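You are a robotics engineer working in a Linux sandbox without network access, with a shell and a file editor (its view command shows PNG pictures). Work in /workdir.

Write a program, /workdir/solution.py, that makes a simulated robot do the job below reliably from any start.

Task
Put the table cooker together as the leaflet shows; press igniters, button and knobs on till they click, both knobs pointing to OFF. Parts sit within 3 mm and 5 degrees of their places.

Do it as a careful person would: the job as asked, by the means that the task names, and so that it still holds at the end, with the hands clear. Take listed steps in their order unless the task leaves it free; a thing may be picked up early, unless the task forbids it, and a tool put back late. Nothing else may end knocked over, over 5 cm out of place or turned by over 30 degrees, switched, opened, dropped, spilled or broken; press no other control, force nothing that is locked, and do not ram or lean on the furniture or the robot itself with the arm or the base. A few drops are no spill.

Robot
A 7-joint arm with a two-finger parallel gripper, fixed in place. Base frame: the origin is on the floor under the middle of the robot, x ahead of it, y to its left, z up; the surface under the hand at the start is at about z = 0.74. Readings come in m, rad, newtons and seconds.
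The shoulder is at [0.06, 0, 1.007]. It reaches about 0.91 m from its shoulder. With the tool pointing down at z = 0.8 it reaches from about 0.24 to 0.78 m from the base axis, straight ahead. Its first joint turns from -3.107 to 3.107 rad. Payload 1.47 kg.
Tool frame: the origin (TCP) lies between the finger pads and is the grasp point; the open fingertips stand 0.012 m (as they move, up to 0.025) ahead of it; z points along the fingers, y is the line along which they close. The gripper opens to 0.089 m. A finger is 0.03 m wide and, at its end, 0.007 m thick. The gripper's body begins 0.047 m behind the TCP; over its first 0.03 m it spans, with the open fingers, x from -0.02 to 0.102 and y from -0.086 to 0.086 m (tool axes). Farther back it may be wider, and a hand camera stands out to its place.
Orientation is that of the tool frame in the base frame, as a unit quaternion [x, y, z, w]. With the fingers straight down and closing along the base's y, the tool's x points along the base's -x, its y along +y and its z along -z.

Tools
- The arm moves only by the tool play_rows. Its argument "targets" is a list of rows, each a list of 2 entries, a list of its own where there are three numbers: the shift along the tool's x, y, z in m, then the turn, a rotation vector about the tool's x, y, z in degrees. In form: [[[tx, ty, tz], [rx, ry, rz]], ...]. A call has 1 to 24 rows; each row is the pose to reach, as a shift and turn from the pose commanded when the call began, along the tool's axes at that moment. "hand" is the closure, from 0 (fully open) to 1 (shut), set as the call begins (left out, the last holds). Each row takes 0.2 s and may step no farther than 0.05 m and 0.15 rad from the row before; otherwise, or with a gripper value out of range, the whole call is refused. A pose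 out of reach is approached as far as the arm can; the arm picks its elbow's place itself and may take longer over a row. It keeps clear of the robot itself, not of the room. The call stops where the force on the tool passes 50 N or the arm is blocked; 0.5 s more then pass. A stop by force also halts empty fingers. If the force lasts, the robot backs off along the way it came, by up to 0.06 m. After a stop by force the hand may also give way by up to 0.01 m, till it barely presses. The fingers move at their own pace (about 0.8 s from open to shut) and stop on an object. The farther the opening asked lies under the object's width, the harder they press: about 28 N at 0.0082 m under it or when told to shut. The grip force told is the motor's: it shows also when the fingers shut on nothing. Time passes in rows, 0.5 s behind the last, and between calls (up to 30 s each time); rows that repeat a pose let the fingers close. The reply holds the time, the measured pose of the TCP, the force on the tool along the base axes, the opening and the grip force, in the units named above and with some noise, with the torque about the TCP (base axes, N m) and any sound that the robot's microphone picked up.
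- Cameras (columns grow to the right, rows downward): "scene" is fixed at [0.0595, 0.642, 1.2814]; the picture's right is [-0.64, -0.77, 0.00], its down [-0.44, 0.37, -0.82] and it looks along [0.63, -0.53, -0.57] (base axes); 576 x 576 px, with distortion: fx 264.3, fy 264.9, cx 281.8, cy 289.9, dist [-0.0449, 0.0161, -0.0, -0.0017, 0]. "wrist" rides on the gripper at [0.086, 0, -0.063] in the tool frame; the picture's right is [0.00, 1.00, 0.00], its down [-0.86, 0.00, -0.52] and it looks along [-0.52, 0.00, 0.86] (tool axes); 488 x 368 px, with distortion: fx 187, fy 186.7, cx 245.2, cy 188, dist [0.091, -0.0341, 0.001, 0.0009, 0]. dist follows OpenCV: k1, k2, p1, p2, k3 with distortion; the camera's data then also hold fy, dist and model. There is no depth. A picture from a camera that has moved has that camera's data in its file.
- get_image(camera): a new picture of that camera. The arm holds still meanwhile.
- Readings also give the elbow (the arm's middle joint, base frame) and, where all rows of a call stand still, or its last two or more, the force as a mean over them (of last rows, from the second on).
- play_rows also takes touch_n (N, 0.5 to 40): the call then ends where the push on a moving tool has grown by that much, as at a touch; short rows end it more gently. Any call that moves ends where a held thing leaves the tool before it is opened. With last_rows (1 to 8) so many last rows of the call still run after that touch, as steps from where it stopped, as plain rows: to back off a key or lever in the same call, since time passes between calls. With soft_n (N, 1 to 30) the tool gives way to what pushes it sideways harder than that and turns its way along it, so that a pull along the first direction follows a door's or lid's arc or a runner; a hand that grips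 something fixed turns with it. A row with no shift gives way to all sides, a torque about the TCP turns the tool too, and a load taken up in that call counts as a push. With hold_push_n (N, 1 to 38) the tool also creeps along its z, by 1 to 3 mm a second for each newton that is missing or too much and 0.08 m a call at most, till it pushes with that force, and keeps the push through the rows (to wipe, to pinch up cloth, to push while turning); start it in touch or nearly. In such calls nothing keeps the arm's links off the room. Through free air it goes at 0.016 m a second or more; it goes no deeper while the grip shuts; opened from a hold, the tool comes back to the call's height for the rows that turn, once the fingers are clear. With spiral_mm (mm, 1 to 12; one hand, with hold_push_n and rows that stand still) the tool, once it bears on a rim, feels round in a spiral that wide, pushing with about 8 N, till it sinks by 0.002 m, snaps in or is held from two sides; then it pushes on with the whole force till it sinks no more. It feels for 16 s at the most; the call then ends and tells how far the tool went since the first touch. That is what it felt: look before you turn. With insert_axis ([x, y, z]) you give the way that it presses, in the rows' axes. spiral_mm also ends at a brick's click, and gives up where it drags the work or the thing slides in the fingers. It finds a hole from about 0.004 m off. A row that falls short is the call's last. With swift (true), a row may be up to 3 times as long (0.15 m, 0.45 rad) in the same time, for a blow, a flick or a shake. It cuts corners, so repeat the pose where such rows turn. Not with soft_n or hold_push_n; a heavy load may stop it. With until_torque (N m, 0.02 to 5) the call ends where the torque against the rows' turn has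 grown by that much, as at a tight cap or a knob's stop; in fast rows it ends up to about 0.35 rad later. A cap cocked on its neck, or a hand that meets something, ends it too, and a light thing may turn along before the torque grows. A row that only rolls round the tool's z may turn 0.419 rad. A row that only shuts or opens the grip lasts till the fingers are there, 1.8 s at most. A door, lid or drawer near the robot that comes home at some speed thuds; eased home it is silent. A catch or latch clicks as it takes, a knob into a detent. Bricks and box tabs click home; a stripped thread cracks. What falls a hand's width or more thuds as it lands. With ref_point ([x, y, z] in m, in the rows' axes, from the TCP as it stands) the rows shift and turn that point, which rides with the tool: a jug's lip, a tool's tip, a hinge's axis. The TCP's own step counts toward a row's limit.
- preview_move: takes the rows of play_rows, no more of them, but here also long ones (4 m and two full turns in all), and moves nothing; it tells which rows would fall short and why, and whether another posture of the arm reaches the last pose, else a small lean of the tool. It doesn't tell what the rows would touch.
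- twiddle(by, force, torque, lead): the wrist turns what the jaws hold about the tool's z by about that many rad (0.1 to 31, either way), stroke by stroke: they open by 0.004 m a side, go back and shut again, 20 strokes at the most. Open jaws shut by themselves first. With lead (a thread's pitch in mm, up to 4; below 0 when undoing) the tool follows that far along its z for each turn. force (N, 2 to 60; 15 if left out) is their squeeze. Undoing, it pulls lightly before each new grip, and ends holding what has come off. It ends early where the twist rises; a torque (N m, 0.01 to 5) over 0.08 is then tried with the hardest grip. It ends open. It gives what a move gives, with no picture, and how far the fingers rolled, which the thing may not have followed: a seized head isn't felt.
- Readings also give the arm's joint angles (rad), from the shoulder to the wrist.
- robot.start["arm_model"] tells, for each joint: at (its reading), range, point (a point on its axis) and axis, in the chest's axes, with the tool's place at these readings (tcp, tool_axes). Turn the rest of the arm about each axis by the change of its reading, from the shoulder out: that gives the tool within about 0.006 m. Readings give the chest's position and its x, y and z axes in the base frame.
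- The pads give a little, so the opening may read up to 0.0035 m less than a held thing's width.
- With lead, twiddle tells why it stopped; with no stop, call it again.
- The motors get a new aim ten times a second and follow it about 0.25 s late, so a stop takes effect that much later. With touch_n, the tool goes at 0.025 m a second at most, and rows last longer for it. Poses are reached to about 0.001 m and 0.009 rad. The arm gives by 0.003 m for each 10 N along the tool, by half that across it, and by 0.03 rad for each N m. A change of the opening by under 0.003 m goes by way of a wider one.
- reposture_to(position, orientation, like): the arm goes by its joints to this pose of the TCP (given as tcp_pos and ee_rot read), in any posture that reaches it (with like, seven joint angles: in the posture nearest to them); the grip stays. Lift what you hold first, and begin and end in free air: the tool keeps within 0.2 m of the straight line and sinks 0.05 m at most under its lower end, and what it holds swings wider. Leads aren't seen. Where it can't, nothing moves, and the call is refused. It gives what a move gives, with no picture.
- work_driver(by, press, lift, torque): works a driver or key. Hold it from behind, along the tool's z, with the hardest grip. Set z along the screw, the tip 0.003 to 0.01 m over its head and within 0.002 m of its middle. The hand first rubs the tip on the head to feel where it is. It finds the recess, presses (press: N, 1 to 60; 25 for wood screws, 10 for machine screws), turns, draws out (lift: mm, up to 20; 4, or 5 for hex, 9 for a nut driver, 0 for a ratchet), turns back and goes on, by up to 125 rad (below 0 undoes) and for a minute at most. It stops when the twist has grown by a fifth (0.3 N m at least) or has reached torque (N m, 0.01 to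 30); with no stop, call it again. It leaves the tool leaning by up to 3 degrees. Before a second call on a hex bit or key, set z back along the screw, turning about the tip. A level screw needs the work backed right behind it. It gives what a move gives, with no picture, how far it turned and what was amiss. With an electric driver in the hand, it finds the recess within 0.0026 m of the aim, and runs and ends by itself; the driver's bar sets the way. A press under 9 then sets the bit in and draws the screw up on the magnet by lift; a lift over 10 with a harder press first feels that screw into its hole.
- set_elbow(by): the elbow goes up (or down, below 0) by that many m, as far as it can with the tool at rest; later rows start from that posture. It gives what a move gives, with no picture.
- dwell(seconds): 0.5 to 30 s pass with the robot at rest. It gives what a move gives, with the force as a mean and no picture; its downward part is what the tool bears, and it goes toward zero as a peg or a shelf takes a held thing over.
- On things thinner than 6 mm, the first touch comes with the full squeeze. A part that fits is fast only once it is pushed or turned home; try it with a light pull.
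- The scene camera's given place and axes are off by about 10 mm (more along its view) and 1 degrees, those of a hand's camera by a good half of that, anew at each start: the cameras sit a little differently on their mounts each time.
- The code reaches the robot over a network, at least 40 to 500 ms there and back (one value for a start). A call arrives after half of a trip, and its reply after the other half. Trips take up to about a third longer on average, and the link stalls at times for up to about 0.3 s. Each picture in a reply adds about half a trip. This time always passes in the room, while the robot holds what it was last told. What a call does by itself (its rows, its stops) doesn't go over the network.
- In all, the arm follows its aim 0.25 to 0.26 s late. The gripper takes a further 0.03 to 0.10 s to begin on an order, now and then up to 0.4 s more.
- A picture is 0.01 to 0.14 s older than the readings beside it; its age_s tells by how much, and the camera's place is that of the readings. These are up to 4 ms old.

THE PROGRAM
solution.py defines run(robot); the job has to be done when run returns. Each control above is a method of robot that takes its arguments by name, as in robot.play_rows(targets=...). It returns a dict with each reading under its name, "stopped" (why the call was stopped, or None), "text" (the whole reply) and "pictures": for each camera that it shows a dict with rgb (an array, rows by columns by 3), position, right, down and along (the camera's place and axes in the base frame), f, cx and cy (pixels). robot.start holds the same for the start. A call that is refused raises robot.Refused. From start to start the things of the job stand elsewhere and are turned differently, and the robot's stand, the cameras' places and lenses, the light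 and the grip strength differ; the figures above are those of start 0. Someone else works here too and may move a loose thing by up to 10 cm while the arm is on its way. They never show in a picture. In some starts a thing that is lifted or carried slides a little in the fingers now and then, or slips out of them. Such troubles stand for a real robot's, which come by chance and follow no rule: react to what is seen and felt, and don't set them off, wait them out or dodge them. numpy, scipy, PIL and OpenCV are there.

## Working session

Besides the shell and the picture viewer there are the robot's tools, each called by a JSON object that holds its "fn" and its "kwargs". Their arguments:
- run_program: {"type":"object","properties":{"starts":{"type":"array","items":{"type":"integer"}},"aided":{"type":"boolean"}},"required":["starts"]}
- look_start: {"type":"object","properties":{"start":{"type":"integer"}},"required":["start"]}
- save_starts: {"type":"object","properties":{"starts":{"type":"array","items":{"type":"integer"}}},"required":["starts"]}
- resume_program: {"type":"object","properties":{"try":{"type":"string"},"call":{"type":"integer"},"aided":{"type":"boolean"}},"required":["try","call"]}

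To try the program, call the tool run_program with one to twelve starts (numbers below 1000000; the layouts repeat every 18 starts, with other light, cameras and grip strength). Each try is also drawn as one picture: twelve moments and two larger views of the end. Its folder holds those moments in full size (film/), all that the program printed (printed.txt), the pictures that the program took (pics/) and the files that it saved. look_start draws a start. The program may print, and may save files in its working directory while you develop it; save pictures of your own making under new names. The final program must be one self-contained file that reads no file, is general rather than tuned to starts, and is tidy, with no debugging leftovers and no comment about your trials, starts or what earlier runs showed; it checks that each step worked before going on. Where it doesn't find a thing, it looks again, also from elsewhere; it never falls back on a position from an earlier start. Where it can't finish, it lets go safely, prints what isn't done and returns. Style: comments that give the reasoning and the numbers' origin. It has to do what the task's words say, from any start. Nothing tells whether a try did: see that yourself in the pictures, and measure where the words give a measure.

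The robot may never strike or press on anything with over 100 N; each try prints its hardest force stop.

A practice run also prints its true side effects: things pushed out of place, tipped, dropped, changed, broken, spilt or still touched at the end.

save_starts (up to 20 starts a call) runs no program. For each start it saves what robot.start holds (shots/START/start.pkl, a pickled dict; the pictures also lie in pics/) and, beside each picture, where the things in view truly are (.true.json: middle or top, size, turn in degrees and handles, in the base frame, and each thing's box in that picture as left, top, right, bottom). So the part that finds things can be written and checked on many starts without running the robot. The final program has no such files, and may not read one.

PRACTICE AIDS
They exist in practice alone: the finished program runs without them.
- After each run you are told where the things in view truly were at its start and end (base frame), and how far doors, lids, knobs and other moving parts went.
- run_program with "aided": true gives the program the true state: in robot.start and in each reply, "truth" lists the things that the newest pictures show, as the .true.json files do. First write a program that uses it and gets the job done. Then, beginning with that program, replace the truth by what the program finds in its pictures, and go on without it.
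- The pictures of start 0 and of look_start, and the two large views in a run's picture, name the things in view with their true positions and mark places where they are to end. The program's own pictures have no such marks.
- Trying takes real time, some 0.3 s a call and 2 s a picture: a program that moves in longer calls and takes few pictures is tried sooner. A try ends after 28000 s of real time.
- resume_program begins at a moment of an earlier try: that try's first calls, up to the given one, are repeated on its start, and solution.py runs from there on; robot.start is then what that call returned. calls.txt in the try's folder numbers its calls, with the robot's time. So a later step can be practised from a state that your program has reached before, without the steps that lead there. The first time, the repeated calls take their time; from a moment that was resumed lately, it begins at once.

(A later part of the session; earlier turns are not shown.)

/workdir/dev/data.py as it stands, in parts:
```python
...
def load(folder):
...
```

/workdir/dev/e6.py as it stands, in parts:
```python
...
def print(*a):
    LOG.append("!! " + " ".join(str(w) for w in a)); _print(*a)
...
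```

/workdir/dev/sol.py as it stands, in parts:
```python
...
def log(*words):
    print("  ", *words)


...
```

{"fn": "run_program", "kwargs": {"starts": [42,47,49,50], "aided": true}}

```text
start 42: the program ran to its end; ended at 734 s after 437 calls; force stops 0; side effects: none; picture: runs/016_start42/film.png
truly, at the start (base frame, m): table cooker middle [0.455, -0.166, 0.774], turned -90.0 degrees; drip ring middle [0.54, 0.199, 0.754], turned -90.0 degrees; large burner body middle [0.579, 0.038, 0.761], turned -87.0 degrees; large flame crown middle [0.72, 0.194, 0.746], turned -51.0 degrees; large flame cap middle [0.263, 0.069, 0.752], turned -162.0 degrees; pan support middle [0.354, 0.24, 0.769], turned 10.0 degrees; drip ring middle [0.531, -0.571, 0.754], turned 113.0 degrees; small burner body middle [0.751, -0.406, 0.753], turned -150.0 degrees; small flame crown middle [0.286, -0.27, 0.746], turned -98.0 degrees; small flame cap middle [0.272, -0.191, 0.746], turned 53.0 degrees; pan support middle [0.36, -0.531, 0.769], turned -78.0 degrees; igniter middle [0.507, 0.292, 0.745], turned -175.0 degrees; gas knob middle [0.405, 0.098, 0.759], turned -45.0 degrees; igniter middle [0.385, -0.371, 0.758], turned -7.0 degrees; gas knob middle [0.469, -0.375, 0.759], turned 151.0 degrees; spark button middle [0.409, -0.407, 0.755], turned 109.0 degrees
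truly, at the end (base frame, m): table cooker middle [0.455, -0.166, 0.774], turned -90.0 degrees; drip ring middle [0.47, -0.081, 0.795], turned -120.0 degrees; large burner body middle [0.47, -0.08, 0.799], turned -102.0 degrees; large flame crown middle [0.47, -0.08, 0.814], turned -81.0 degrees; large flame cap middle [0.47, -0.08, 0.82], turned 153.0 degrees; pan support middle [0.47, -0.081, 0.813], turned 0.0 degrees; drip ring middle [0.47, -0.25, 0.795], turned -142.0 degrees; small burner body middle [0.47, -0.251, 0.799], turned 166.0 degrees; small flame crown middle [0.47, -0.251, 0.814], turned -113.0 degrees; small flame cap middle [0.469, -0.252, 0.82], turned 67.0 degrees; pan support middle [0.471, -0.251, 0.813], turned 0.0 degrees; igniter middle [0.441, -0.251, 0.797], turned -71.0 degrees; gas knob middle [0.366, -0.081, 0.811], turned -90.0 degrees; igniter middle [0.441, -0.081, 0.797], turned 68.0 degrees; gas knob middle [0.366, -0.251, 0.811], turned -90.0 degrees; spark button middle [0.366, -0.166, 0.808], turned 125.0 degrees
The cooker is assembled.
calls 437 time 733.6 1206 cpu 186

start 47: the program ran to its end; ended at 162 s after 65 calls; force stops 0; side effects: none; picture: runs/016_start47/film.png
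truly, at the start (base frame, m): table cooker middle [0.505, 0.234, 0.774], turned -90.0 degrees; drip ring middle [0.626, 0.605, 0.754], turned 124.0 degrees; large burner body middle [0.648, 0.482, 0.761], turned -106.0 degrees; large flame crown middle [0.553, 0.464, 0.754], turned -90.0 degrees; large flame cap middle [0.467, 0.464, 0.754], turned -90.0 degrees; pan support middle [0.401, 0.699, 0.765], turned 162.0 degrees; drip ring middle [0.675, -0.166, 0.754], turned -26.0 degrees; small burner body middle [0.598, -0.041, 0.761], turned 13.0 degrees; small flame crown middle [0.329, 0.196, 0.746], turned -167.0 degrees; small flame cap middle [0.54, -0.035, 0.754], turned 97.0 degrees; pan support middle [0.441, -0.15, 0.769], turned 177.0 degrees; igniter middle [0.526, 0.69, 0.745], turned -5.0 degrees; gas knob middle [0.322, 0.357, 0.751], turned -78.0 degrees; igniter middle [0.637, -0.068, 0.758], turned -95.0 degrees; gas knob middle [0.333, -0.188, 0.759], turned -120.0 degrees; spark button middle [0.343, 0.274, 0.747], turned 118.0 degrees
truly, at the end (base frame, m): table cooker middle [0.505, 0.234, 0.774], turned -90.0 degrees; drip ring middle [0.626, 0.605, 0.754], turned 124.0 degrees; large burner body middle [0.648, 0.482, 0.761], turned -106.0 degrees; large flame crown middle [0.553, 0.464, 0.754], turned -90.0 degrees; large flame cap middle [0.467, 0.464, 0.754], turned -90.0 degrees; pan support middle [0.401, 0.699, 0.765], turned 162.0 degrees; drip ring middle [0.675, -0.166, 0.754], turned -26.0 degrees; small burner body middle [0.598, -0.041, 0.761], turned 13.0 degrees; small flame crown middle [0.329, 0.196, 0.746], turned -167.0 degrees; igniter middle [0.526, 0.69, 0.745], turned -5.0 degrees; gas knob middle [0.322, 0.357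, 0.751], turned -78.0 degrees; igniter middle [0.492, 0.319, 0.797], turned -94.0 degrees; spark button middle [0.343, 0.274, 0.747], turned 118.0 degrees; green prep board middle [0.495, 0.549, 0.747], turned -90.0 degrees
Stopping: there is no room to grip the igniter
Not done: right igniter, left drip ring, right drip ring, large burner body, small burner body, large flame crown, small flame crown, large flame cap, small flame cap, left pan support, right pan support, left gas knob, right gas knob, spark button.
calls 65 time 161.4 323 cpu 74

start 49: the program ran to its end; ended at 790 s after 378 calls; force stops 0; side effects: none; picture: runs/016_start49/film.png
truly, at the start (base frame, m): table cooker middle [0.505, 0.234, 0.774], turned -90.0 degrees; drip ring middle [0.644, 0.639, 0.754], turned -51.0 degrees; large burner body middle [0.659, 0.499, 0.761], turned 154.0 degrees; large flame crown middle [0.553, 0.464, 0.754], turned -90.0 degrees; large flame cap middle [0.467, 0.464, 0.754], turned -90.0 degrees; pan support middle [0.387, 0.632, 0.769], turned 151.0 degrees; drip ring middle [0.661, -0.2, 0.752], turned -131.0 degrees; small burner body middle [0.632, -0.078, 0.761], turned -89.0 degrees; small flame crown middle [0.76, -0.056, 0.746], turned -140.0 degrees; small flame cap middle [0.325, 0.078, 0.746], turned -37.0 degrees; pan support middle [0.427, -0.153, 0.769], turned -94.0 degrees; igniter middle [0.384, 0.488, 0.758], turned -34.0 degrees; gas knob middle [0.307, 0.359, 0.751], turned -179.0 degrees; igniter middle [0.314, -0.19, 0.75], turned 178.0 degrees; gas knob middle [0.348, 0.188, 0.751], turned 66.0 degrees; spark button middle [0.328, 0.238, 0.747], turned -74.0 degrees
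truly, at the end (base frame, m): table cooker middle [0.505, 0.234, 0.774], turned -90.0 degrees; drip ring middle [0.52, 0.32, 0.795], turned -47.0 degrees; large burner body middle [0.52, 0.319, 0.799], turned 138.0 degrees; large flame crown middle [0.52, 0.32, 0.814], turned -105.0 degrees; large flame cap middle [0.52, 0.32, 0.82], turned -105.0 degrees; pan support middle [0.52, 0.32, 0.813], turned 90.0 degrees; drip ring middle [0.52, 0.149, 0.795], turned -86.0 degrees; small burner body middle [0.52, 0.15, 0.799], turned -59.0 degrees; small flame crown middle [0.52, 0.149, 0.814], turned -81.0 degrees; small flame cap middle [0.52, 0.149, 0.82], turned 23.0 degrees; pan support middle [0.521, 0.149, 0.813], turned -90.0 degrees; igniter middle [0.491, 0.319, 0.797], turned -95.0 degrees; gas knob middle [0.416, 0.319, 0.811], turned -90.0 degrees; gas knob middle [0.416, 0.149, 0.811], turned -90.0 degrees; spark button middle [0.416, 0.234, 0.808], turned -74.0 degrees; table cooker leaflet middle [0.802, 0.224, 0.873], turned -88.0 degrees
small flame crown: there is no clear way for the arm
The cooker is assembled.
calls 378 time 790.1 1196 cpu 137

start 50: the program ran to its end; ended at 690 s after 289 calls; force stops 0; side effects: none; picture: runs/016_start50/film.png
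truly, at the start (base frame, m): table cooker middle [0.455, 0.134, 0.774], turned -90.0 degrees; drip ring middle [0.54, 0.499, 0.754], turned -90.0 degrees; large burner body middle [0.683, 0.392, 0.753], turned -27.0 degrees; large flame crown middle [0.663, 0.516, 0.746], turned 71.0 degrees; large flame cap middle [0.49, 0.363, 0.754], turned -25.0 degrees; pan support middle [0.31, 0.582, 0.765], turned -153.0 degrees; drip ring middle [0.62, -0.28, 0.753], turned 95.0 degrees; small burner body middle [0.689, -0.171, 0.753], turned -105.0 degrees; small flame crown middle [0.369, -0.173, 0.754], turned 36.0 degrees; small flame cap middle [0.57, -0.122, 0.754], turned 28.0 degrees; pan support middle [0.392, -0.297, 0.769], turned -83.0 degrees; igniter middle [0.28, 0.11, 0.75], turned 112.0 degrees; gas knob middle [0.571, 0.39, 0.759], turned 64.0 degrees; igniter middle [0.258, -0.193, 0.75], turned 143.0 degrees; gas knob middle [0.275, -0.041, 0.756], turned -12.0 degrees; spark button middle [0.325, -0.089, 0.755], turned 14.0 degrees
truly, at the end (base frame, m): table cooker middle [0.455, 0.134, 0.774], turned -90.0 degrees; drip ring middle [0.47, 0.219, 0.795], turned -105.0 degrees; large burner body middle [0.47, 0.219, 0.799], turned -27.0 degrees; large flame crown middle [0.47, 0.219, 0.814], turned 86.0 degrees; large flame cap middle [0.49, 0.363, 0.754], turned -25.0 degrees; pan support middle [0.31, 0.582, 0.765], turned -153.0 degrees; drip ring middle [0.469, 0.048, 0.795], turned 127.0 degrees; small burner body middle [0.47, 0.05, 0.799], turned -98.0 degrees; small flame crown middle [0.46, 0.029, 0.807], turned 156.0 degrees; small flame cap middle [0.57, -0.122, 0.754], turned 28.0 degrees; pan support middle [0.392, -0.297, 0.769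], turned -83.0 degrees; igniter middle [0.441, 0.219, 0.797], turned 78.0 degrees; gas knob middle [0.571, 0.39, 0.759], turned 64.0 degrees; gas knob middle [0.275, -0.041, 0.756], turned -12.0 degrees; spark button middle [0.325, -0.089, 0.755], turned 14.0 degrees; yellow prep board middle [0.445, -0.181, 0.747], turned -90.0 degrees
small flame crown: it slipped out of the fingers
No loose small flame crown is known; looking over the table again.
No loose small flame crown is known; looking over the table again.
No loose small flame crown is known; looking over the table again.
Stopping: no loose small flame crown is to be found
Not done: small flame crown, large flame cap, small flame cap, left pan support, right pan support, left gas knob, right gas knob, spark button.
calls 289 time 689.8 1159 cpu 309
```

```bash
cd /workdir/dev; grep -h "untwist\|short\|stop:\|heard" ../runs/016_*/log.txt | cut -c1-170; echo; tail -6 ../runs/016_start47/log.txt | cut -c1-200; echo; grep -A14 "small flame crown" ../runs/016_start50/log.txt | head -22| cut -c1-200; grep -B2 -A2 "no clear" ../runs/016_start49/log.txt | cut -c1-200; grep "igniter" ../runs/016_start42/log.txt | cut -c1-200
```

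```text
[213 p47 t420] untwist [-0.7 -0.5  0.3  2.4  0.1  1.2 -0.1]
[214 p47 t421] untwisted [-0.4 -0.5 -0.   2.4 -0.   1.2  0. ]
[170 p40 t370] untwist [ 0.5 -0.5 -0.1  2.4 -0.1  1.2  0.1]
[171 p40 t371] untwisted [ 0.3 -0.5  0.   2.4  0.   1.2 -0. ]
[198 p45 t427] untwist [-2.3  0.6  2.7  2.4 -0.2  1.3  0.2]
[199 p45 t432] untwisted [ 0.3 -0.5  0.   2.4  0.   1.2 -0. ]
[208 p46 t448] stop: stopped in row 8: the held thing left the tool; the commanded pose is now the measured one

[53 p20 t133] over [0.3 0.3 1.8] [-0.2  0.  -0.2]
[54 p20 t137] touch 0.2 drop 0.0 True
[58 p21 t140] seated [ 0.1 -0.4  0. ] [-0.  0. -0.] [0.78 0.78] 
[64 p24 t150] fallen [([0.526, 0.689, 0.743], 94, 89, np.float64(0.66))]
!! Stopping: there is no room to grip the igniter
!! Not done: right igniter, left drip ring, right drip ring, large burner body, small burner body, large flame crown, small flame crown, large flame cap, small flame cap, left pan support, right pan s

[197 p45 t419] small flame crown direct R 0.41 tilt 0 lean 0 0 roll 0.0 0.1 [0.47  0.049 0.808]
[198 p45 t427] untwist [-2.3  0.6  2.7  2.4 -0.2  1.3  0.2]
[199 p45 t432] untwisted [ 0.3 -0.5  0.   2.4  0.   1.2 -0. ]
[201 p46 t435] hover [-0.4  0.1 -0. ] 0 0.69 0.66 3
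[205 p46 t442] grip 43.7 44.0 [-0.3  0.1  0.2] [0.2, 0.0, -0.2]
[208 p46 t448] stop: stopped in row 8: the held thing left the tool; the commanded pose is now the measured one
!! small flame crown: it slipped out of the fingers
[208 p46 t448] lost at [0.469 0.05  0.836] 0.0
[215 p49 t460] fallen []
[221 p52 t484] cooker [-0.3 -0.1 -0. ] [[0.92 0.42]]
[221 p52 t484] review right drip ring 3
[221 p52 t484] seated [-1.4 -0.6  0.1] [-0.   0.5 -0. ] [0.64 0.65] 
[221 p52 t484] review small burner body 3
[221 p52 t484] seated [-0.   0.4  0. ] [-0.2  0.  -0. ] [0.68 0.67] 
!! No loose small flame crown is known; looking over the table again.
[248 p64 t560] fallen []
!! No loose small flame crown is known; looking over the table again.
!! No loose small flame crown is known; looking over the table again.
!! Stopping: no loose small flame crown is to be found
!! Not done: small flame crown, large flame cap, small flame cap, left pan support, right pan support, left gas knob, right gas knob, spark button.
[193 p43 t424] seated [-0.3  0.4  0. ] [-1.1  1.2 -0. ] [0.64 0.62] 
[193 p43 t424] small flame crown direct R 0.76 tilt 0 lean 0 0 roll -0.6 0.1 [0.52  0.149 0.807]
!! small flame crown: there is no clear way for the arm
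[193 p43 t424] small flame crown direct R 0.76 tilt 0 lean 0 0 roll 0.7 0.1 [0.52  0.149 0.807]
[195 p44 t438] hover [-0.1  0.  -0. ] 0 0.58 0.66 2
[42 p18 t100] left igniter direct R 0.53 tilt 0 lean 0 0 roll 0.5 -0.2 [ 0.442 -0.081  0.786]
[71 p24 t145] right igniter halt R 0.58 tilt 90 lean 10 10 roll 2.1 0.0 [ 0.458 -0.446  0.753]
[95 p29 t196] right igniter halt R 0.64 tilt 90 lean 48 42 roll 0.0 0.8 [ 0.368 -0.325  0.8  ]
[116 p34 t254] right igniter direct R 0.49 tilt 0 lean 0 0 roll -0.0 -0.6 [ 0.442 -0.251  0.786]
```

```bash
cd /workdir/dev; python3 - <<'E'
import pickle,cv2,numpy as np
d=pickle.load(open('/workdir/runs/016_start50/rec.pkl','rb')); P=d['rec']
I=[cv2.resize(P[i]['rgb'][60:280,120:370,::-1],None,fx=1.7,fy=1.7,interpolation=cv2.INTER_CUBIC) for i in (46,47,48)]
I=[(255*(i/255.)**0.7).astype('u1') for i in I]
cv2.imwrite('/workdir/view/a.png',np.hstack(I[:3]))
print([t for t in d['truth'][-1][1] if t['name']=='small flame crown'])
E
```

```text
[{'name': 'small flame crown', 'centre': [0.46, 0.029, 0.807], 'size': [0.044, 0.044, 0.012], 'yaw': 156.0, 'tilt': 90, 'foot_top_z': [0.781, 0.834]}]
```

View /workdir/view/a.png

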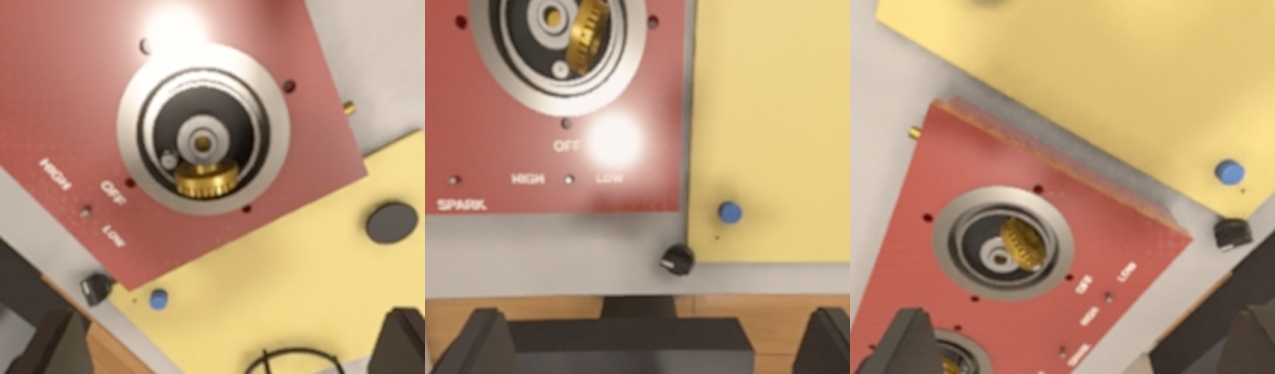

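```bash
cd /workdir/dev; export OMP_NUM_THREADS=1 OPENBLAS_NUM_THREADS=1; for d in ../runs/0{08,09,10,11,12,13,16}_*; do n=$(grep -c "\] grip" $d/log.txt 2>/dev/null); echo "$(basename $d) grips $n $(grep -h '^!!' $d/log.txt 2>/dev/null | grep -v 'Not done\|No loose\|fell short\|no clear' | cut -c4-60 | sort | uniq -c | tr '\n' ';' | tr -s ' ' | cut -c1-260)"; done; grep -h "in hand" ../runs/01[236]_*/log.txt | awk '$NF>1.8' | cut -c1-120; python3 - <<'E'
import pickle,glob,re,numpy as np
for run in sorted(glob.glob('/workdir/runs/0[01]*')):
    try: L=open(run+'/log.txt').read()
    except: continue
    for m in re.finditer(r'!! (.*?): (it slipped|the fingers have closed).*\n(?:.*\n)*?\[(\d+) p(\d+).*lost at (.*)',L):
        d=pickle.load(open(run+'/rec.pkl','rb')); n=int(m[4]); name=re.sub('^(left|right) ','',m[1])
        T=[t for k,T in d['truth'] if k==n+1 or k==n for t in T if t['name']==name]
        print(run[-11:],m[1],m[5][:22],[(t['centre'],t['tilt']) for t in T[-2:]])
E
```

```text
008_start11 grips  
009_start0 grips 1 
009_start10 grips 8  1 small flame crown: the fingers closed to 0 mm instead of ;
010_start0 grips 15  1 The small burner body is no longer where it was seen; loo; 1 large flame cap: the fingers met something on their way d; 1 left drip ring: things had moved; 1 left igniter: it didn't look as before;
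010_start1 grips 1  1 left igniter: it didn't go into its place;
010_start10 grips 15 
010_start2 grips 15  2 small flame cap: the fingers met something on their way d;
010_start3 grips 15 
010_start4 grips 15 
010_start5 grips 8  1 left igniter: it didn't look as before;
010_start7 grips 15 
011_start2 grips  
012_start1 grips 17  1 The cooker is assembled.; 1 large flame cap: it slipped out of the fingers; 1 left igniter: it didn't go into its place;
012_start11 grips 2  1 Stopping: row 1 steps farther than a row can; nothing mov;
012_start12 grips 15  1 The cooker is assembled.;
012_start13 grips 13  1 Stopping: row 1 steps farther than a row can; nothing mov;
012_start14 grips 14  1 Stopping: 8 attempts at the large flame crown have failed; 7 large flame crown: it didn't go into its place; 1 large flame crown: it doesn't sit in its place;
012_start15 grips 15  1 The cooker is assembled.;
012_start16 grips 16  1 The cooker is assembled.; 1 right drip ring: the fingers closed to 0 mm instead of 26;
012_start17 grips 15  1 The cooker is assembled.;
012_start5 grips 13  1 Stopping: row 1 steps farther than a row can; nothing mov; 1 right igniter: the small burner body was no longer where ;
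012_start6 grips 0  1 Stopping: 8 attempts at the left igniter have failed; 8 left igniter: the arm was stopped on its way (stopped in ;
012_start8 grips 15  1 Stopping: row 1 steps farther than a row can; nothing mov; 2 small flame cap: it slipped out of the fingers;
012_start9 grips 18  1 The cooker is assembled.; 1 small burner body: it slipped out of the fingers; 2 small flame crown: it slipped out of the fingers;
013_start23 grips 15  1 The cooker is assembled.;
013_start24 grips 5  1 Stopping: 10 attempts at the right drip ring have failed; 2 right igniter: the fingers met something on their way dow;
013_start26 grips 15  1 The cooker is assembled.; 1 spark button: the spark button was no longer where it had;
013_start29 grips 2  1 Stopping: no loose igniter is to be found; 1 right igniter: it slipped out of the fingers;
013_start31 grips 3  1 Stopping: 10 attempts at the right drip ring have failed;
013_start32 grips 5  1 Stopping: 10 attempts at the large burner body have faile; 1 large burner body: the fingers closed to 0 mm instead of ;
016_start42 grips 17  1 The cooker is assembled.;
016_start47 grips 1  1 Stopping: there is no room to grip the igniter;
016_start49 grips 15  1 The cooker is assembled.;
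016_start50 grips 8  1 Stopping: no loose small flame crown is to be found; 1 small flame crown: it slipped out of the fingers;
[57 p20 t132] in hand [0.54 0.55] [-2. -0.  2.] [-0.   0.3  0. ]
[59 p21 t134] in hand [0.61 0.6 ] [ 0.1 -0.   0. ] [-0.  -0.4  0. ]
[70 p22 t165] in hand [0.47 0.65] [-0.4  0.1 -0.9] [-0.   8.5  0. ]
[72 p23 t167] in hand [0.6  0.62] [-1.  -0.3  0.9] [ 0.3  0.6 -0. ]
[82 p24 t181] in hand [0.67 0.67] [ 0.1 -0.  -0.1] [ 0.1 -0.  -0. ]
[111 p29 t239] in hand [0.59 0.59] [-0.3 -0.1  0. ] [-0.1 -0.5 -0. ]
[143 p35 t288] in hand [0.55 0.51] [-0.5 -0.  -0.2] [-0.1  0.4  0. ]
[210 p44 t382] in hand [0.71 0.71] [ 0.1  0.1 -0.3] [-0.   0.5 -0. ]
[233 p47 t414] in hand [0.72 0.72] [-0.6  0.  -0.4] [ 0.   0.4 -0. ]
[261 p53 t458] in hand [0.61 0.63] [-0.  -0.  -0.2] [ 0.2 -0.7  0. ]
[282 p56 t487] in hand [0.54 0.35] [-0.4 -0.  -0.3] [ 0.2 -0.5  0. ]
[319 p63 t548] in hand [0.74 0.74] [-0.7 -0.1 -0. ] [-0.4 -0.9 -0. ]
[343 p66 t579] in hand [0.7 0.7] [0.9 0.  1.2] [-0.1  0.2  0. ]
[473 p86 t771] in hand [0.61 0.61] [0. 0. 0.] [-0.2 -0.5 -0. ]
[54 p20 t120] in hand [0.3  0.29] [-0.6 -0.  -0. ] [-0.3 -0.3 -0. ]
[82 p26 t176] in hand [0.37 0.41] [-3.4  0.1  3.3] [-0.  -7.4  0. ]
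[85 p27 t179] in hand [0.6  0.53] [-0.   0.1  0.2] [-0.   0.6  0. ]
[50 p20 t122] in hand [0.44 0.37] [-0.6  0.   0. ] [ 0.2 -0.7  0. ]
[80 p26 t171] in hand [0.49 0.36] [-0.6 -0.2 -0.2] [-0.  -1.5 -0. ]
[170 p38 t310] in hand [0.78 0.78] [ 0.3  0.1 -0.5] [ 0.2 -0.4  0. ]
[196 p41 t352] in hand [0.64 0.62] [ 0.   0.1 -0.4] [-0.2 -0.7 -0. ]
[217 p44 t382] in hand [0.61 0.62] [-0.6  0.1 -0.3] [-0.3 -0.7 -0. ]
[237 p47 t411] in hand [0.76 0.76] [-0.2 -0.  -0.4] [-0.2 -0.6 -0. ]
[257 p50 t439] in hand [0.75 0.76] [-0.2 -0.  -0.7] [ 0.3 -0.5  0. ]
[350 p62 t584] in hand [0.48 0.47] [-0.  -0.1 -0.3] [-0.2  3.5  0. ]
[379 p65 t628] in hand [0.51 0.55] [-0.5 -0.1  1. ] [  0.2 -11.6   0. ]
[382 p66 t632] in hand [0.7 0.7] [ 0.1 -0.   0. ] [ 0.2 -0.2  0. ]
[49 p20 t125] in hand [0.55 0.55] [-0.4  0.4  0. ] [-0.5 -1.  -0. ]
[132 p36 t268] in hand [0.75 0.75] [ 1.   0.2 -0.5] [-0.1  0.6 -0. ]
[152 p39 t300] in hand [0.63 0.65] [-0.5  0.1  0. ] [-0.2  3.5  0. ]
[170 p42 t330] in hand [0.58 0.59] [-0.5  0.3 -0. ] [ 0.3 -0.9  0. ]
[189 p45 t364] in hand [0.54 0.54] [-0.1  0.2 -0.3] [ 0.  -0.6  0. ]
[209 p48 t394] in hand [0.74 0.74] [-0.3  0.3 -0.1] [ 0.  -0.3  0. ]
[226 p51 t422] in hand [0.75 0.75] [-0.9  0.3  0. ] [ 0.  -0.5  0. ]
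[249 p54 t454] in hand [0.8 0.8] [-0.   0.2  0.1] [-0.1 -0.   0. ]
[58 p20 t123] in hand [0.59 0.53] [-0.4  0.3  0.1] [-0.1 -0.1  0. ]
[92 p26 t173] in hand [0.61 0.34] [-0.3  0.1  0.2] [-0.1 -0.1 -0. ]
[161 p35 t266] in hand [0.67 0.65] [-0.1  0.1 -0.6] [0.  0.5 0. ]
[183 p38 t295] in hand [0.7 0.7] [ 0.5  0.1 -0.5] [ 0.2  0.3 -0. ]
[282 p71 t501] in hand [0.58 0.53] [0.7 0.1 0.4] [0.  0.3 0. ]
[294 p74 t516] in hand [0.51 0.49] [-0.6 -0.1 -1.5] [ 0.2 -0.5 -0. ]
[303 p75 t526] in hand [0.59 0.53] [ 0.4  0.1 -0.7] [-0.2 -1.2 -0. ]
[334 p80 t574] in hand [0.55 0.5 ] [-0.3  0.1 -0.3] [0.3 0.1 0. ]
[343 p81 t583] in hand [0.5  0.43] [ 0.1 -0.1 -2. ] [ 0.1 -1.5 -0. ]
[352 p82 t592] in hand [0.54 0.43] [ 0.8  0.1 -0.8] [ 0.1 -1.1  0. ]
[385 p87 t642] in hand [0.57 0.5 ] [ 0.3  0.  -0.2] [ 0.1  0.4 -0. ]
[394 p88 t651] in hand [0.56 0.54] [ 0.1 -0.1 -1.2] [-0.5 -1.3 -0. ]
[403 p89 t660] in hand [0.57 0.5 ] [-0.2  0.1 -1.3] [ 0.1 -0.3  0. ]
[432 p94 t709] in hand [0.56 0.51] [-0.2  0.  -0.2] [ 0.2 -0.2  0. ]
[441 p95 t718] in hand [0.55 0.47] [-0.6 -0.  -1.2] [-0.  -1.2 -0. ]
[450 p96 t727] in hand [0.54 0.54] [ 0.5 -0.  -0.6] [ 0.  -0.9 -0. ]
[477 p101 t776] in hand [0.56 0.5 ] [-0.5  0.1 -0.4] [ 0.5  0.3 -0. ]
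[486 p102 t786] in hand [0.43 0.54] [-0.4 -0.1 -2. ] [-0.4 -1.   0. ]
[495 p103 t795] in hand [0.54 0.47] [ 0.3  0.  -0.3] [-0.2 -0.3 -0. ]
[523 p108 t840] in hand [0.57 0.46] [ 0.5  0.1 -0.3] [ 0.5 -0.   0. ]
[532 p109 t850] in hand [0.57 0.41] [ 0.1 -0.1 -1. ] [-0.6 -1.1 -0. ]
[541 p110 t859] in hand [0.55 0.57] [-0.1 -0.1 -0.1] [-0.4 -0.9 -0. ]
[569 p115 t911] in hand [0.57 0.47] [-0.3  0.1 -0.3] [ 0.3  0.5 -0. ]
[578 p116 t920] in hand [0.53 0.49] [-0.4 -0.1 -0.6] [-0.8 -1.2 -0. ]
[55 p20 t123] in hand [0.52 0.56] [-0.5  0.1  1. ] [ 0.1 -0.1  0. ]
[82 p26 t168] in hand [0.45 0.33] [ 0.1  0.1 -0.1] [ 0.1 -0.6  0. ]
[120 p32 t226] in hand [0.84 0.84] [0.2 0.1 0.1] [-0.  -0.3  0. ]
[142 p35 t254] in hand [0.68 0.68] [ 0.8  0.1 -0.7] [ 0.4 -0.2  0. ]
[163 p38 t282] in hand [0.75 0.75] [ 0.2  0.  -0.4] [ 0.3  0.2 -0. ]
[190 p41 t322] in hand [0.61 0.57] [ 0.9  0.  -0.5] [ 0.2 -0.5  0. ]
[213 p44 t359] in hand [0.57 0.57] [0.3 0.  0.2] [ 0.1 -0.9 -0. ]
[234 p47 t388] in hand [0.63 0.75] [-0.8 -0.1 -0.1] [ 0.2 -0.6  0. ]
[256 p50 t434] in hand [0.73 0.73] [-0.3  0.  -0.3] [-0.5 -0.4 -0. ]
[326 p59 t527] in hand [0.68 0.37] [-0.8  0.1  0.3] [ 0.6 -0.6  0. ]
[350 p62 t556] in hand [0.71 0.43] [-0.   0.1  0. ] [ 0.3 -0.3  0. ]
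[370 p65 t580] in hand [0.5  0.59] [-0.4  0.1  0. ] [-0.1 -4.1 -0. ]
[372 p66 t581] in hand [0.69 0.69] [0.  0.  0.2] [ 0.   0.7 -0. ]
[48 p20 t125] in hand [0.52 0.37] [-0.   0.6 -0.1] [-0.3  0.5  0. ]
[73 p26 t176] in hand [0.62 0.47] [-0.1  0.6  0. ] [-0.3 -0.2 -0. ]
[144 p39 t304] in hand [0.66 0.65] [ 0.1  0.3 -0.7] [0.1 0.1 0. ]
[164 p42 t334] in hand [0.65 0.61] [ 0.2  0.4 -0.4] [-0.3 -0.3 -0. ]
[180 p45 t360] in hand [0.53 0.52] [-0.6  0.4  0. ] [ 0.  -1.2  0. ]
[199 p48 t390] in hand [0.57 0.57] [-0.4  0.4 -0.1] [-0.  -0.9 -0. ]
[220 p51 t420] in hand [0.75 0.74] [-1.   0.3 -0. ] [-0.5 -0.7 -0. ]
[288 p60 t519] in hand [0.73 0.73] [ 0.2  0.6 -0.4] [0.1 0.  0. ]
[348 p69 t613] in hand [0.56 0.51] [-1.1  0.4  0.3] [0.  0.3 0. ]
[61 p20 t149] in hand [0.38 0.33] [-0.6  0.   0.1] [-0.3 -0.7 -0. ]
[90 p26 t205] in hand [0.51 0.49] [-0.9  0.3  0.2] [-0.4 -1.  -0. ]
[154 p35 t318] in hand [0.69 0.61] [ 0.6  0.3 -0.8] [ 0.1  0.1 -0. ]
[179 p38 t359] in hand [0.73 0.69] [-0.1  0.2 -0.8] [ 0.1 -0.  -0. ]
[198 p41 t395] in hand [0.52 0.51] [-0.5  0.2 -0.3] [-0.1 -0.5 -0. ]
[224 p44 t452] in hand [0.53 0.52] [-0.1  0.2  0.1] [ 0.1 -0.8  0. ]
[246 p47 t490] in hand [0.59 0.55] [-1.2  0.1 -0.6] [-0.1 -1.8  0. ]
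[274 p53 t543] in hand [0.45 0.61] [-0.8 -0.  -1.2] [ 1.4  3.4 -0. ]
[294 p56 t577] in hand [0.6  0.63] [ 1.   0.2 -0.3] [-0.  -1.5 -0. ]
[337 p62 t651] in hand [0.82 0.82] [ 0.2  0.2 -0.2] [ 0.1 -1.9 -0. ]
[358 p65 t693] in hand [0.62 0.25] [-0.6  0.3 -0.1] [0.1 0.9 0. ]
[381 p68 t732] in hand [0.53 0.6 ] [-0.3  0.1 -0.4] [-0.  -3.9 -0. ]
[50 p20 t113] in hand [0.64 0.52] [-0.1 -0.1  0.2] [-0.2 -0.7 -0. ]
[94 p33 t197] in hand [0.54 0.55] [-2.6 -0.1  1.1] [-0.1  3.8  0. ]
[96 p34 t199] in hand [0.52 0.52] [-0.1 -0.  -0.1] [-0.1  0.5  0. ]
[109 p35 t218] in hand [0.48 0.45] [-0.5 -0.   0.2] [-0.2 -1.2  0. ]
[122 p36 t239] in hand [0.42 0.26] [ 0.3 -0.1  0.1] [-0.1  0.   0. ]
[193 p45 t332] in hand [0.7  0.69] [ 0.2  0.1 -0.6] [-0.1  0.  -0. ]
[215 p48 t362] in hand [0.72 0.7 ] [-1.1  0.1 -0.5] [-0.2  0.5  0. ]
[239 p51 t393] in hand [0.58 0.55] [-0.3  0.1 -0.2] [ 0.2 -0.6  0. ]
[262 p54 t422] in hand [0.56 0.38] [-0.5  0.1 -0.4] [-0.1 -0.1 -0. ]
[285 p57 t450] in hand [0.69 0.72] [-0.9  0.1  0.2] [ 0.1 -1.3  0. ]
[309 p60 t479] in hand [0.74 0.72] [-0.7  0.1 -0.4] [-0.4 -0.6 -0. ]
[348 p66 t531] in hand [0.8 0.8] [ 0.3  0.1 -0.3] [-0.   0.2  0. ]
[51 p20 t140] in hand [0.69 0.69] [-0.1  0.3  0.1] [-0.2 -0.8 -0. ]
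[77 p26 t191] in hand [0.74 0.47] [0.7 0.3 0. ] [-0.3 -0.5 -0. ]
[98 p29 t228] in hand [0.85 0.85] [ 0.1  0.3 -0.2] [-0.2 -0.3  0. ]
[115 p32 t261] in hand [0.91 0.92] [ 1.   0.1 -0.3] [ 0.1 -0.3 -0. ]
[138 p35 t301] in hand [0.73 0.73] [ 0.   0.4 -0.4] [0.1 0.9 0. ]
[159 p38 t335] in hand [0.73 0.73] [ 0.3  0.4 -0.3] [-0.  -0.1 -0. ]
[178 p41 t369] in hand [0.58 0.5 ] [0.3 0.4 0.2] [ 0.1 -0.7  0. ]
[199 p44 t403] in hand [0.64 0.62] [ 0.3  0.4 -0.2] [ 0.2 -0.3  0. ]
[51 p20 t135] in hand [0.74 0.49] [-0.1  0.3  0.3] [ 0.1 -0.4  0. ]
[80 p26 t186] in hand [0.67 0.57] [-0.4  0.1  0.1] [-0.4 -0.8 -0. ]
[157 p37 t310] in hand [0.72 0.72] [ 0.3  0.2 -0.5] [-0.   0.1 -0. ]
[194 p44 t387] in hand [0.68 0.68] [ 0.1  0.2 -0.5] [-0.1  0.2  0. ]
[215 p47 t422] in hand [0.59 0.48] [ 0.2  0.2 -0.3] [ 0.  -0.3 -0. ]
[291 p67 t590] in hand [0.6  0.56] [-0.7  0.2 -0.6] [ 0.1  0.  -0. ]
[310 p70 t621] in hand [0.75 0.78] [-0.3  0.2 -0.1] [-0.  -0.6 -0. ]
[331 p73 t652] in hand [0.76 0.76] [-0.1  0.1 -0.1] [ 0.1 -0.4  0. ]
[417 p85 t787] in hand [0.84 0.81] [-0.5  0.2 -0.2] [ 0.1 -1.3 -0. ]
[438 p88 t824] in hand [0.65 0.49] [-0.1  0.2 -0.1] [-0.1 -0.9 -0. ]
[110 p29 t200] in hand [0.57 0.69] [-1.  -0.5 -3.5] [-0.1  0.9  0.2] 3.5
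[98 p29 t242] in hand [0.28 0.69] [-1.8 -0.4 -3.6] [0.2 1.2 0.4] 4.0
/012_start1 large flame cap [0.416 0.264 0.805] 0. [([0.413, 0.265, 0.754], 0), ([0.413, 0.265, 0.754], 0)]
/012_start8 small flame cap [ 0.258 -0.205  0.755] [([0.26, -0.202, 0.747], 6), ([0.26, -0.202, 0.747], 6)]
/012_start8 small flame cap [ 0.26  -0.202  0.755] [([0.26, -0.201, 0.747], 6), ([0.26, -0.201, 0.747], 6)]
/012_start9 small burner body [ 0.621 -0.129  0.802] [([0.62, -0.132, 0.761], 0), ([0.62, -0.132, 0.761], 0)]
/012_start9 small flame crown [0.536 0.032 0.829] 0. [([0.639, -0.078, 0.754], 0), ([0.639, -0.078, 0.754], 0)]
/012_start9 small flame crown [ 0.643 -0.079  0.771] [([0.639, -0.077, 0.754], 0), ([0.639, -0.077, 0.754], 0)]
013_start29 right igniter [0.523 0.052 0.825] 0. [([0.511, 0.096, 0.805], 90), ([0.491, 0.319, 0.797], 0)]
016_start50 small flame crown [0.469 0.05  0.836] 0. [([0.46, 0.029, 0.807], 90), ([0.46, 0.029, 0.807], 90)]
```

```bash
cd /workdir/dev; ls; wc -l src/*; cat ed.py; cat mk.py; ls /workdir/runs | tail -20
```

```text
cam0.py
chain.py
crop.py
d10_6.npy
d10_9.npy
data.py
e1.py
e2.py
e2lib.py
e3.py
e4.py
e5.py
e6.py
e7.py
e8.py
e9.py
ed.py
fit1.py
fit2.py
held.py
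k1.py
k2.py
k3.py
k4.py
k5.py
k6.py
lib0.py
mk.py
ov.py
rec.py
rec0.py
sheet.py
short.py
sol.py
src
src_bak3
src_bak4
st.py
st2.py
t1.py
t10.py
t11.py
t12.py
t13.py
t14.py
t15.py
t2.py
t3.py
t4.py
t5.py
t6.pkl
t6.py
t7.py
t8.py
t9.py
v1.py
v2.py
v3.py
w1.py
w2.py
w3.py
w4.py
w5.py
w6.py
w7.py
w8.py
   279 src/a_geom.py
   187 src/b_models.py
   263 src/c_camera.py
   252 src/d_arm.py
   232 src/e_table.py
   113 src/f_cooker.py
   173 src/g_parts.py
   211 src/h_grips.py
   476 src/i_job.py
  2186 total
def sub(f,a,b,n=1):
    f='/workdir/dev/src/'+f; s=open(f).read(); assert s.count(a)==n,(f,a,s.count(a)); open(f,'w').write(s.replace(a,b))
def cut(f,a,b,new):
    f='/workdir/dev/src/'+f; s=open(f).read(); assert s.count(a)==1,(a,s.count(a)); i=s.index(a); j=s.index(b,i) if b else len(s); open(f,'w').write(s[:i]+new+s[j:])
import glob,sys
s=''.join(open(f).read() for f in sorted(glob.glob('/workdir/dev/src/*.py')))
open('/workdir/dev/sol.py','w').write(s)
if len(sys.argv)>1:
    if sys.argv[1]!='-': s+='\n\n'+''.join(open('/workdir/dev/'+f).read() for f in sys.argv[1:])
    open('/workdir/solution.py','w').write(s)
012_start15
012_start16
012_start17
012_start5
012_start6
012_start8
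012_start9
013_start23
013_start24
013_start26
013_start29
013_start31
013_start32
014_start0
015_start13
015_start3
016_start42
016_start47
016_start49
016_start50
```

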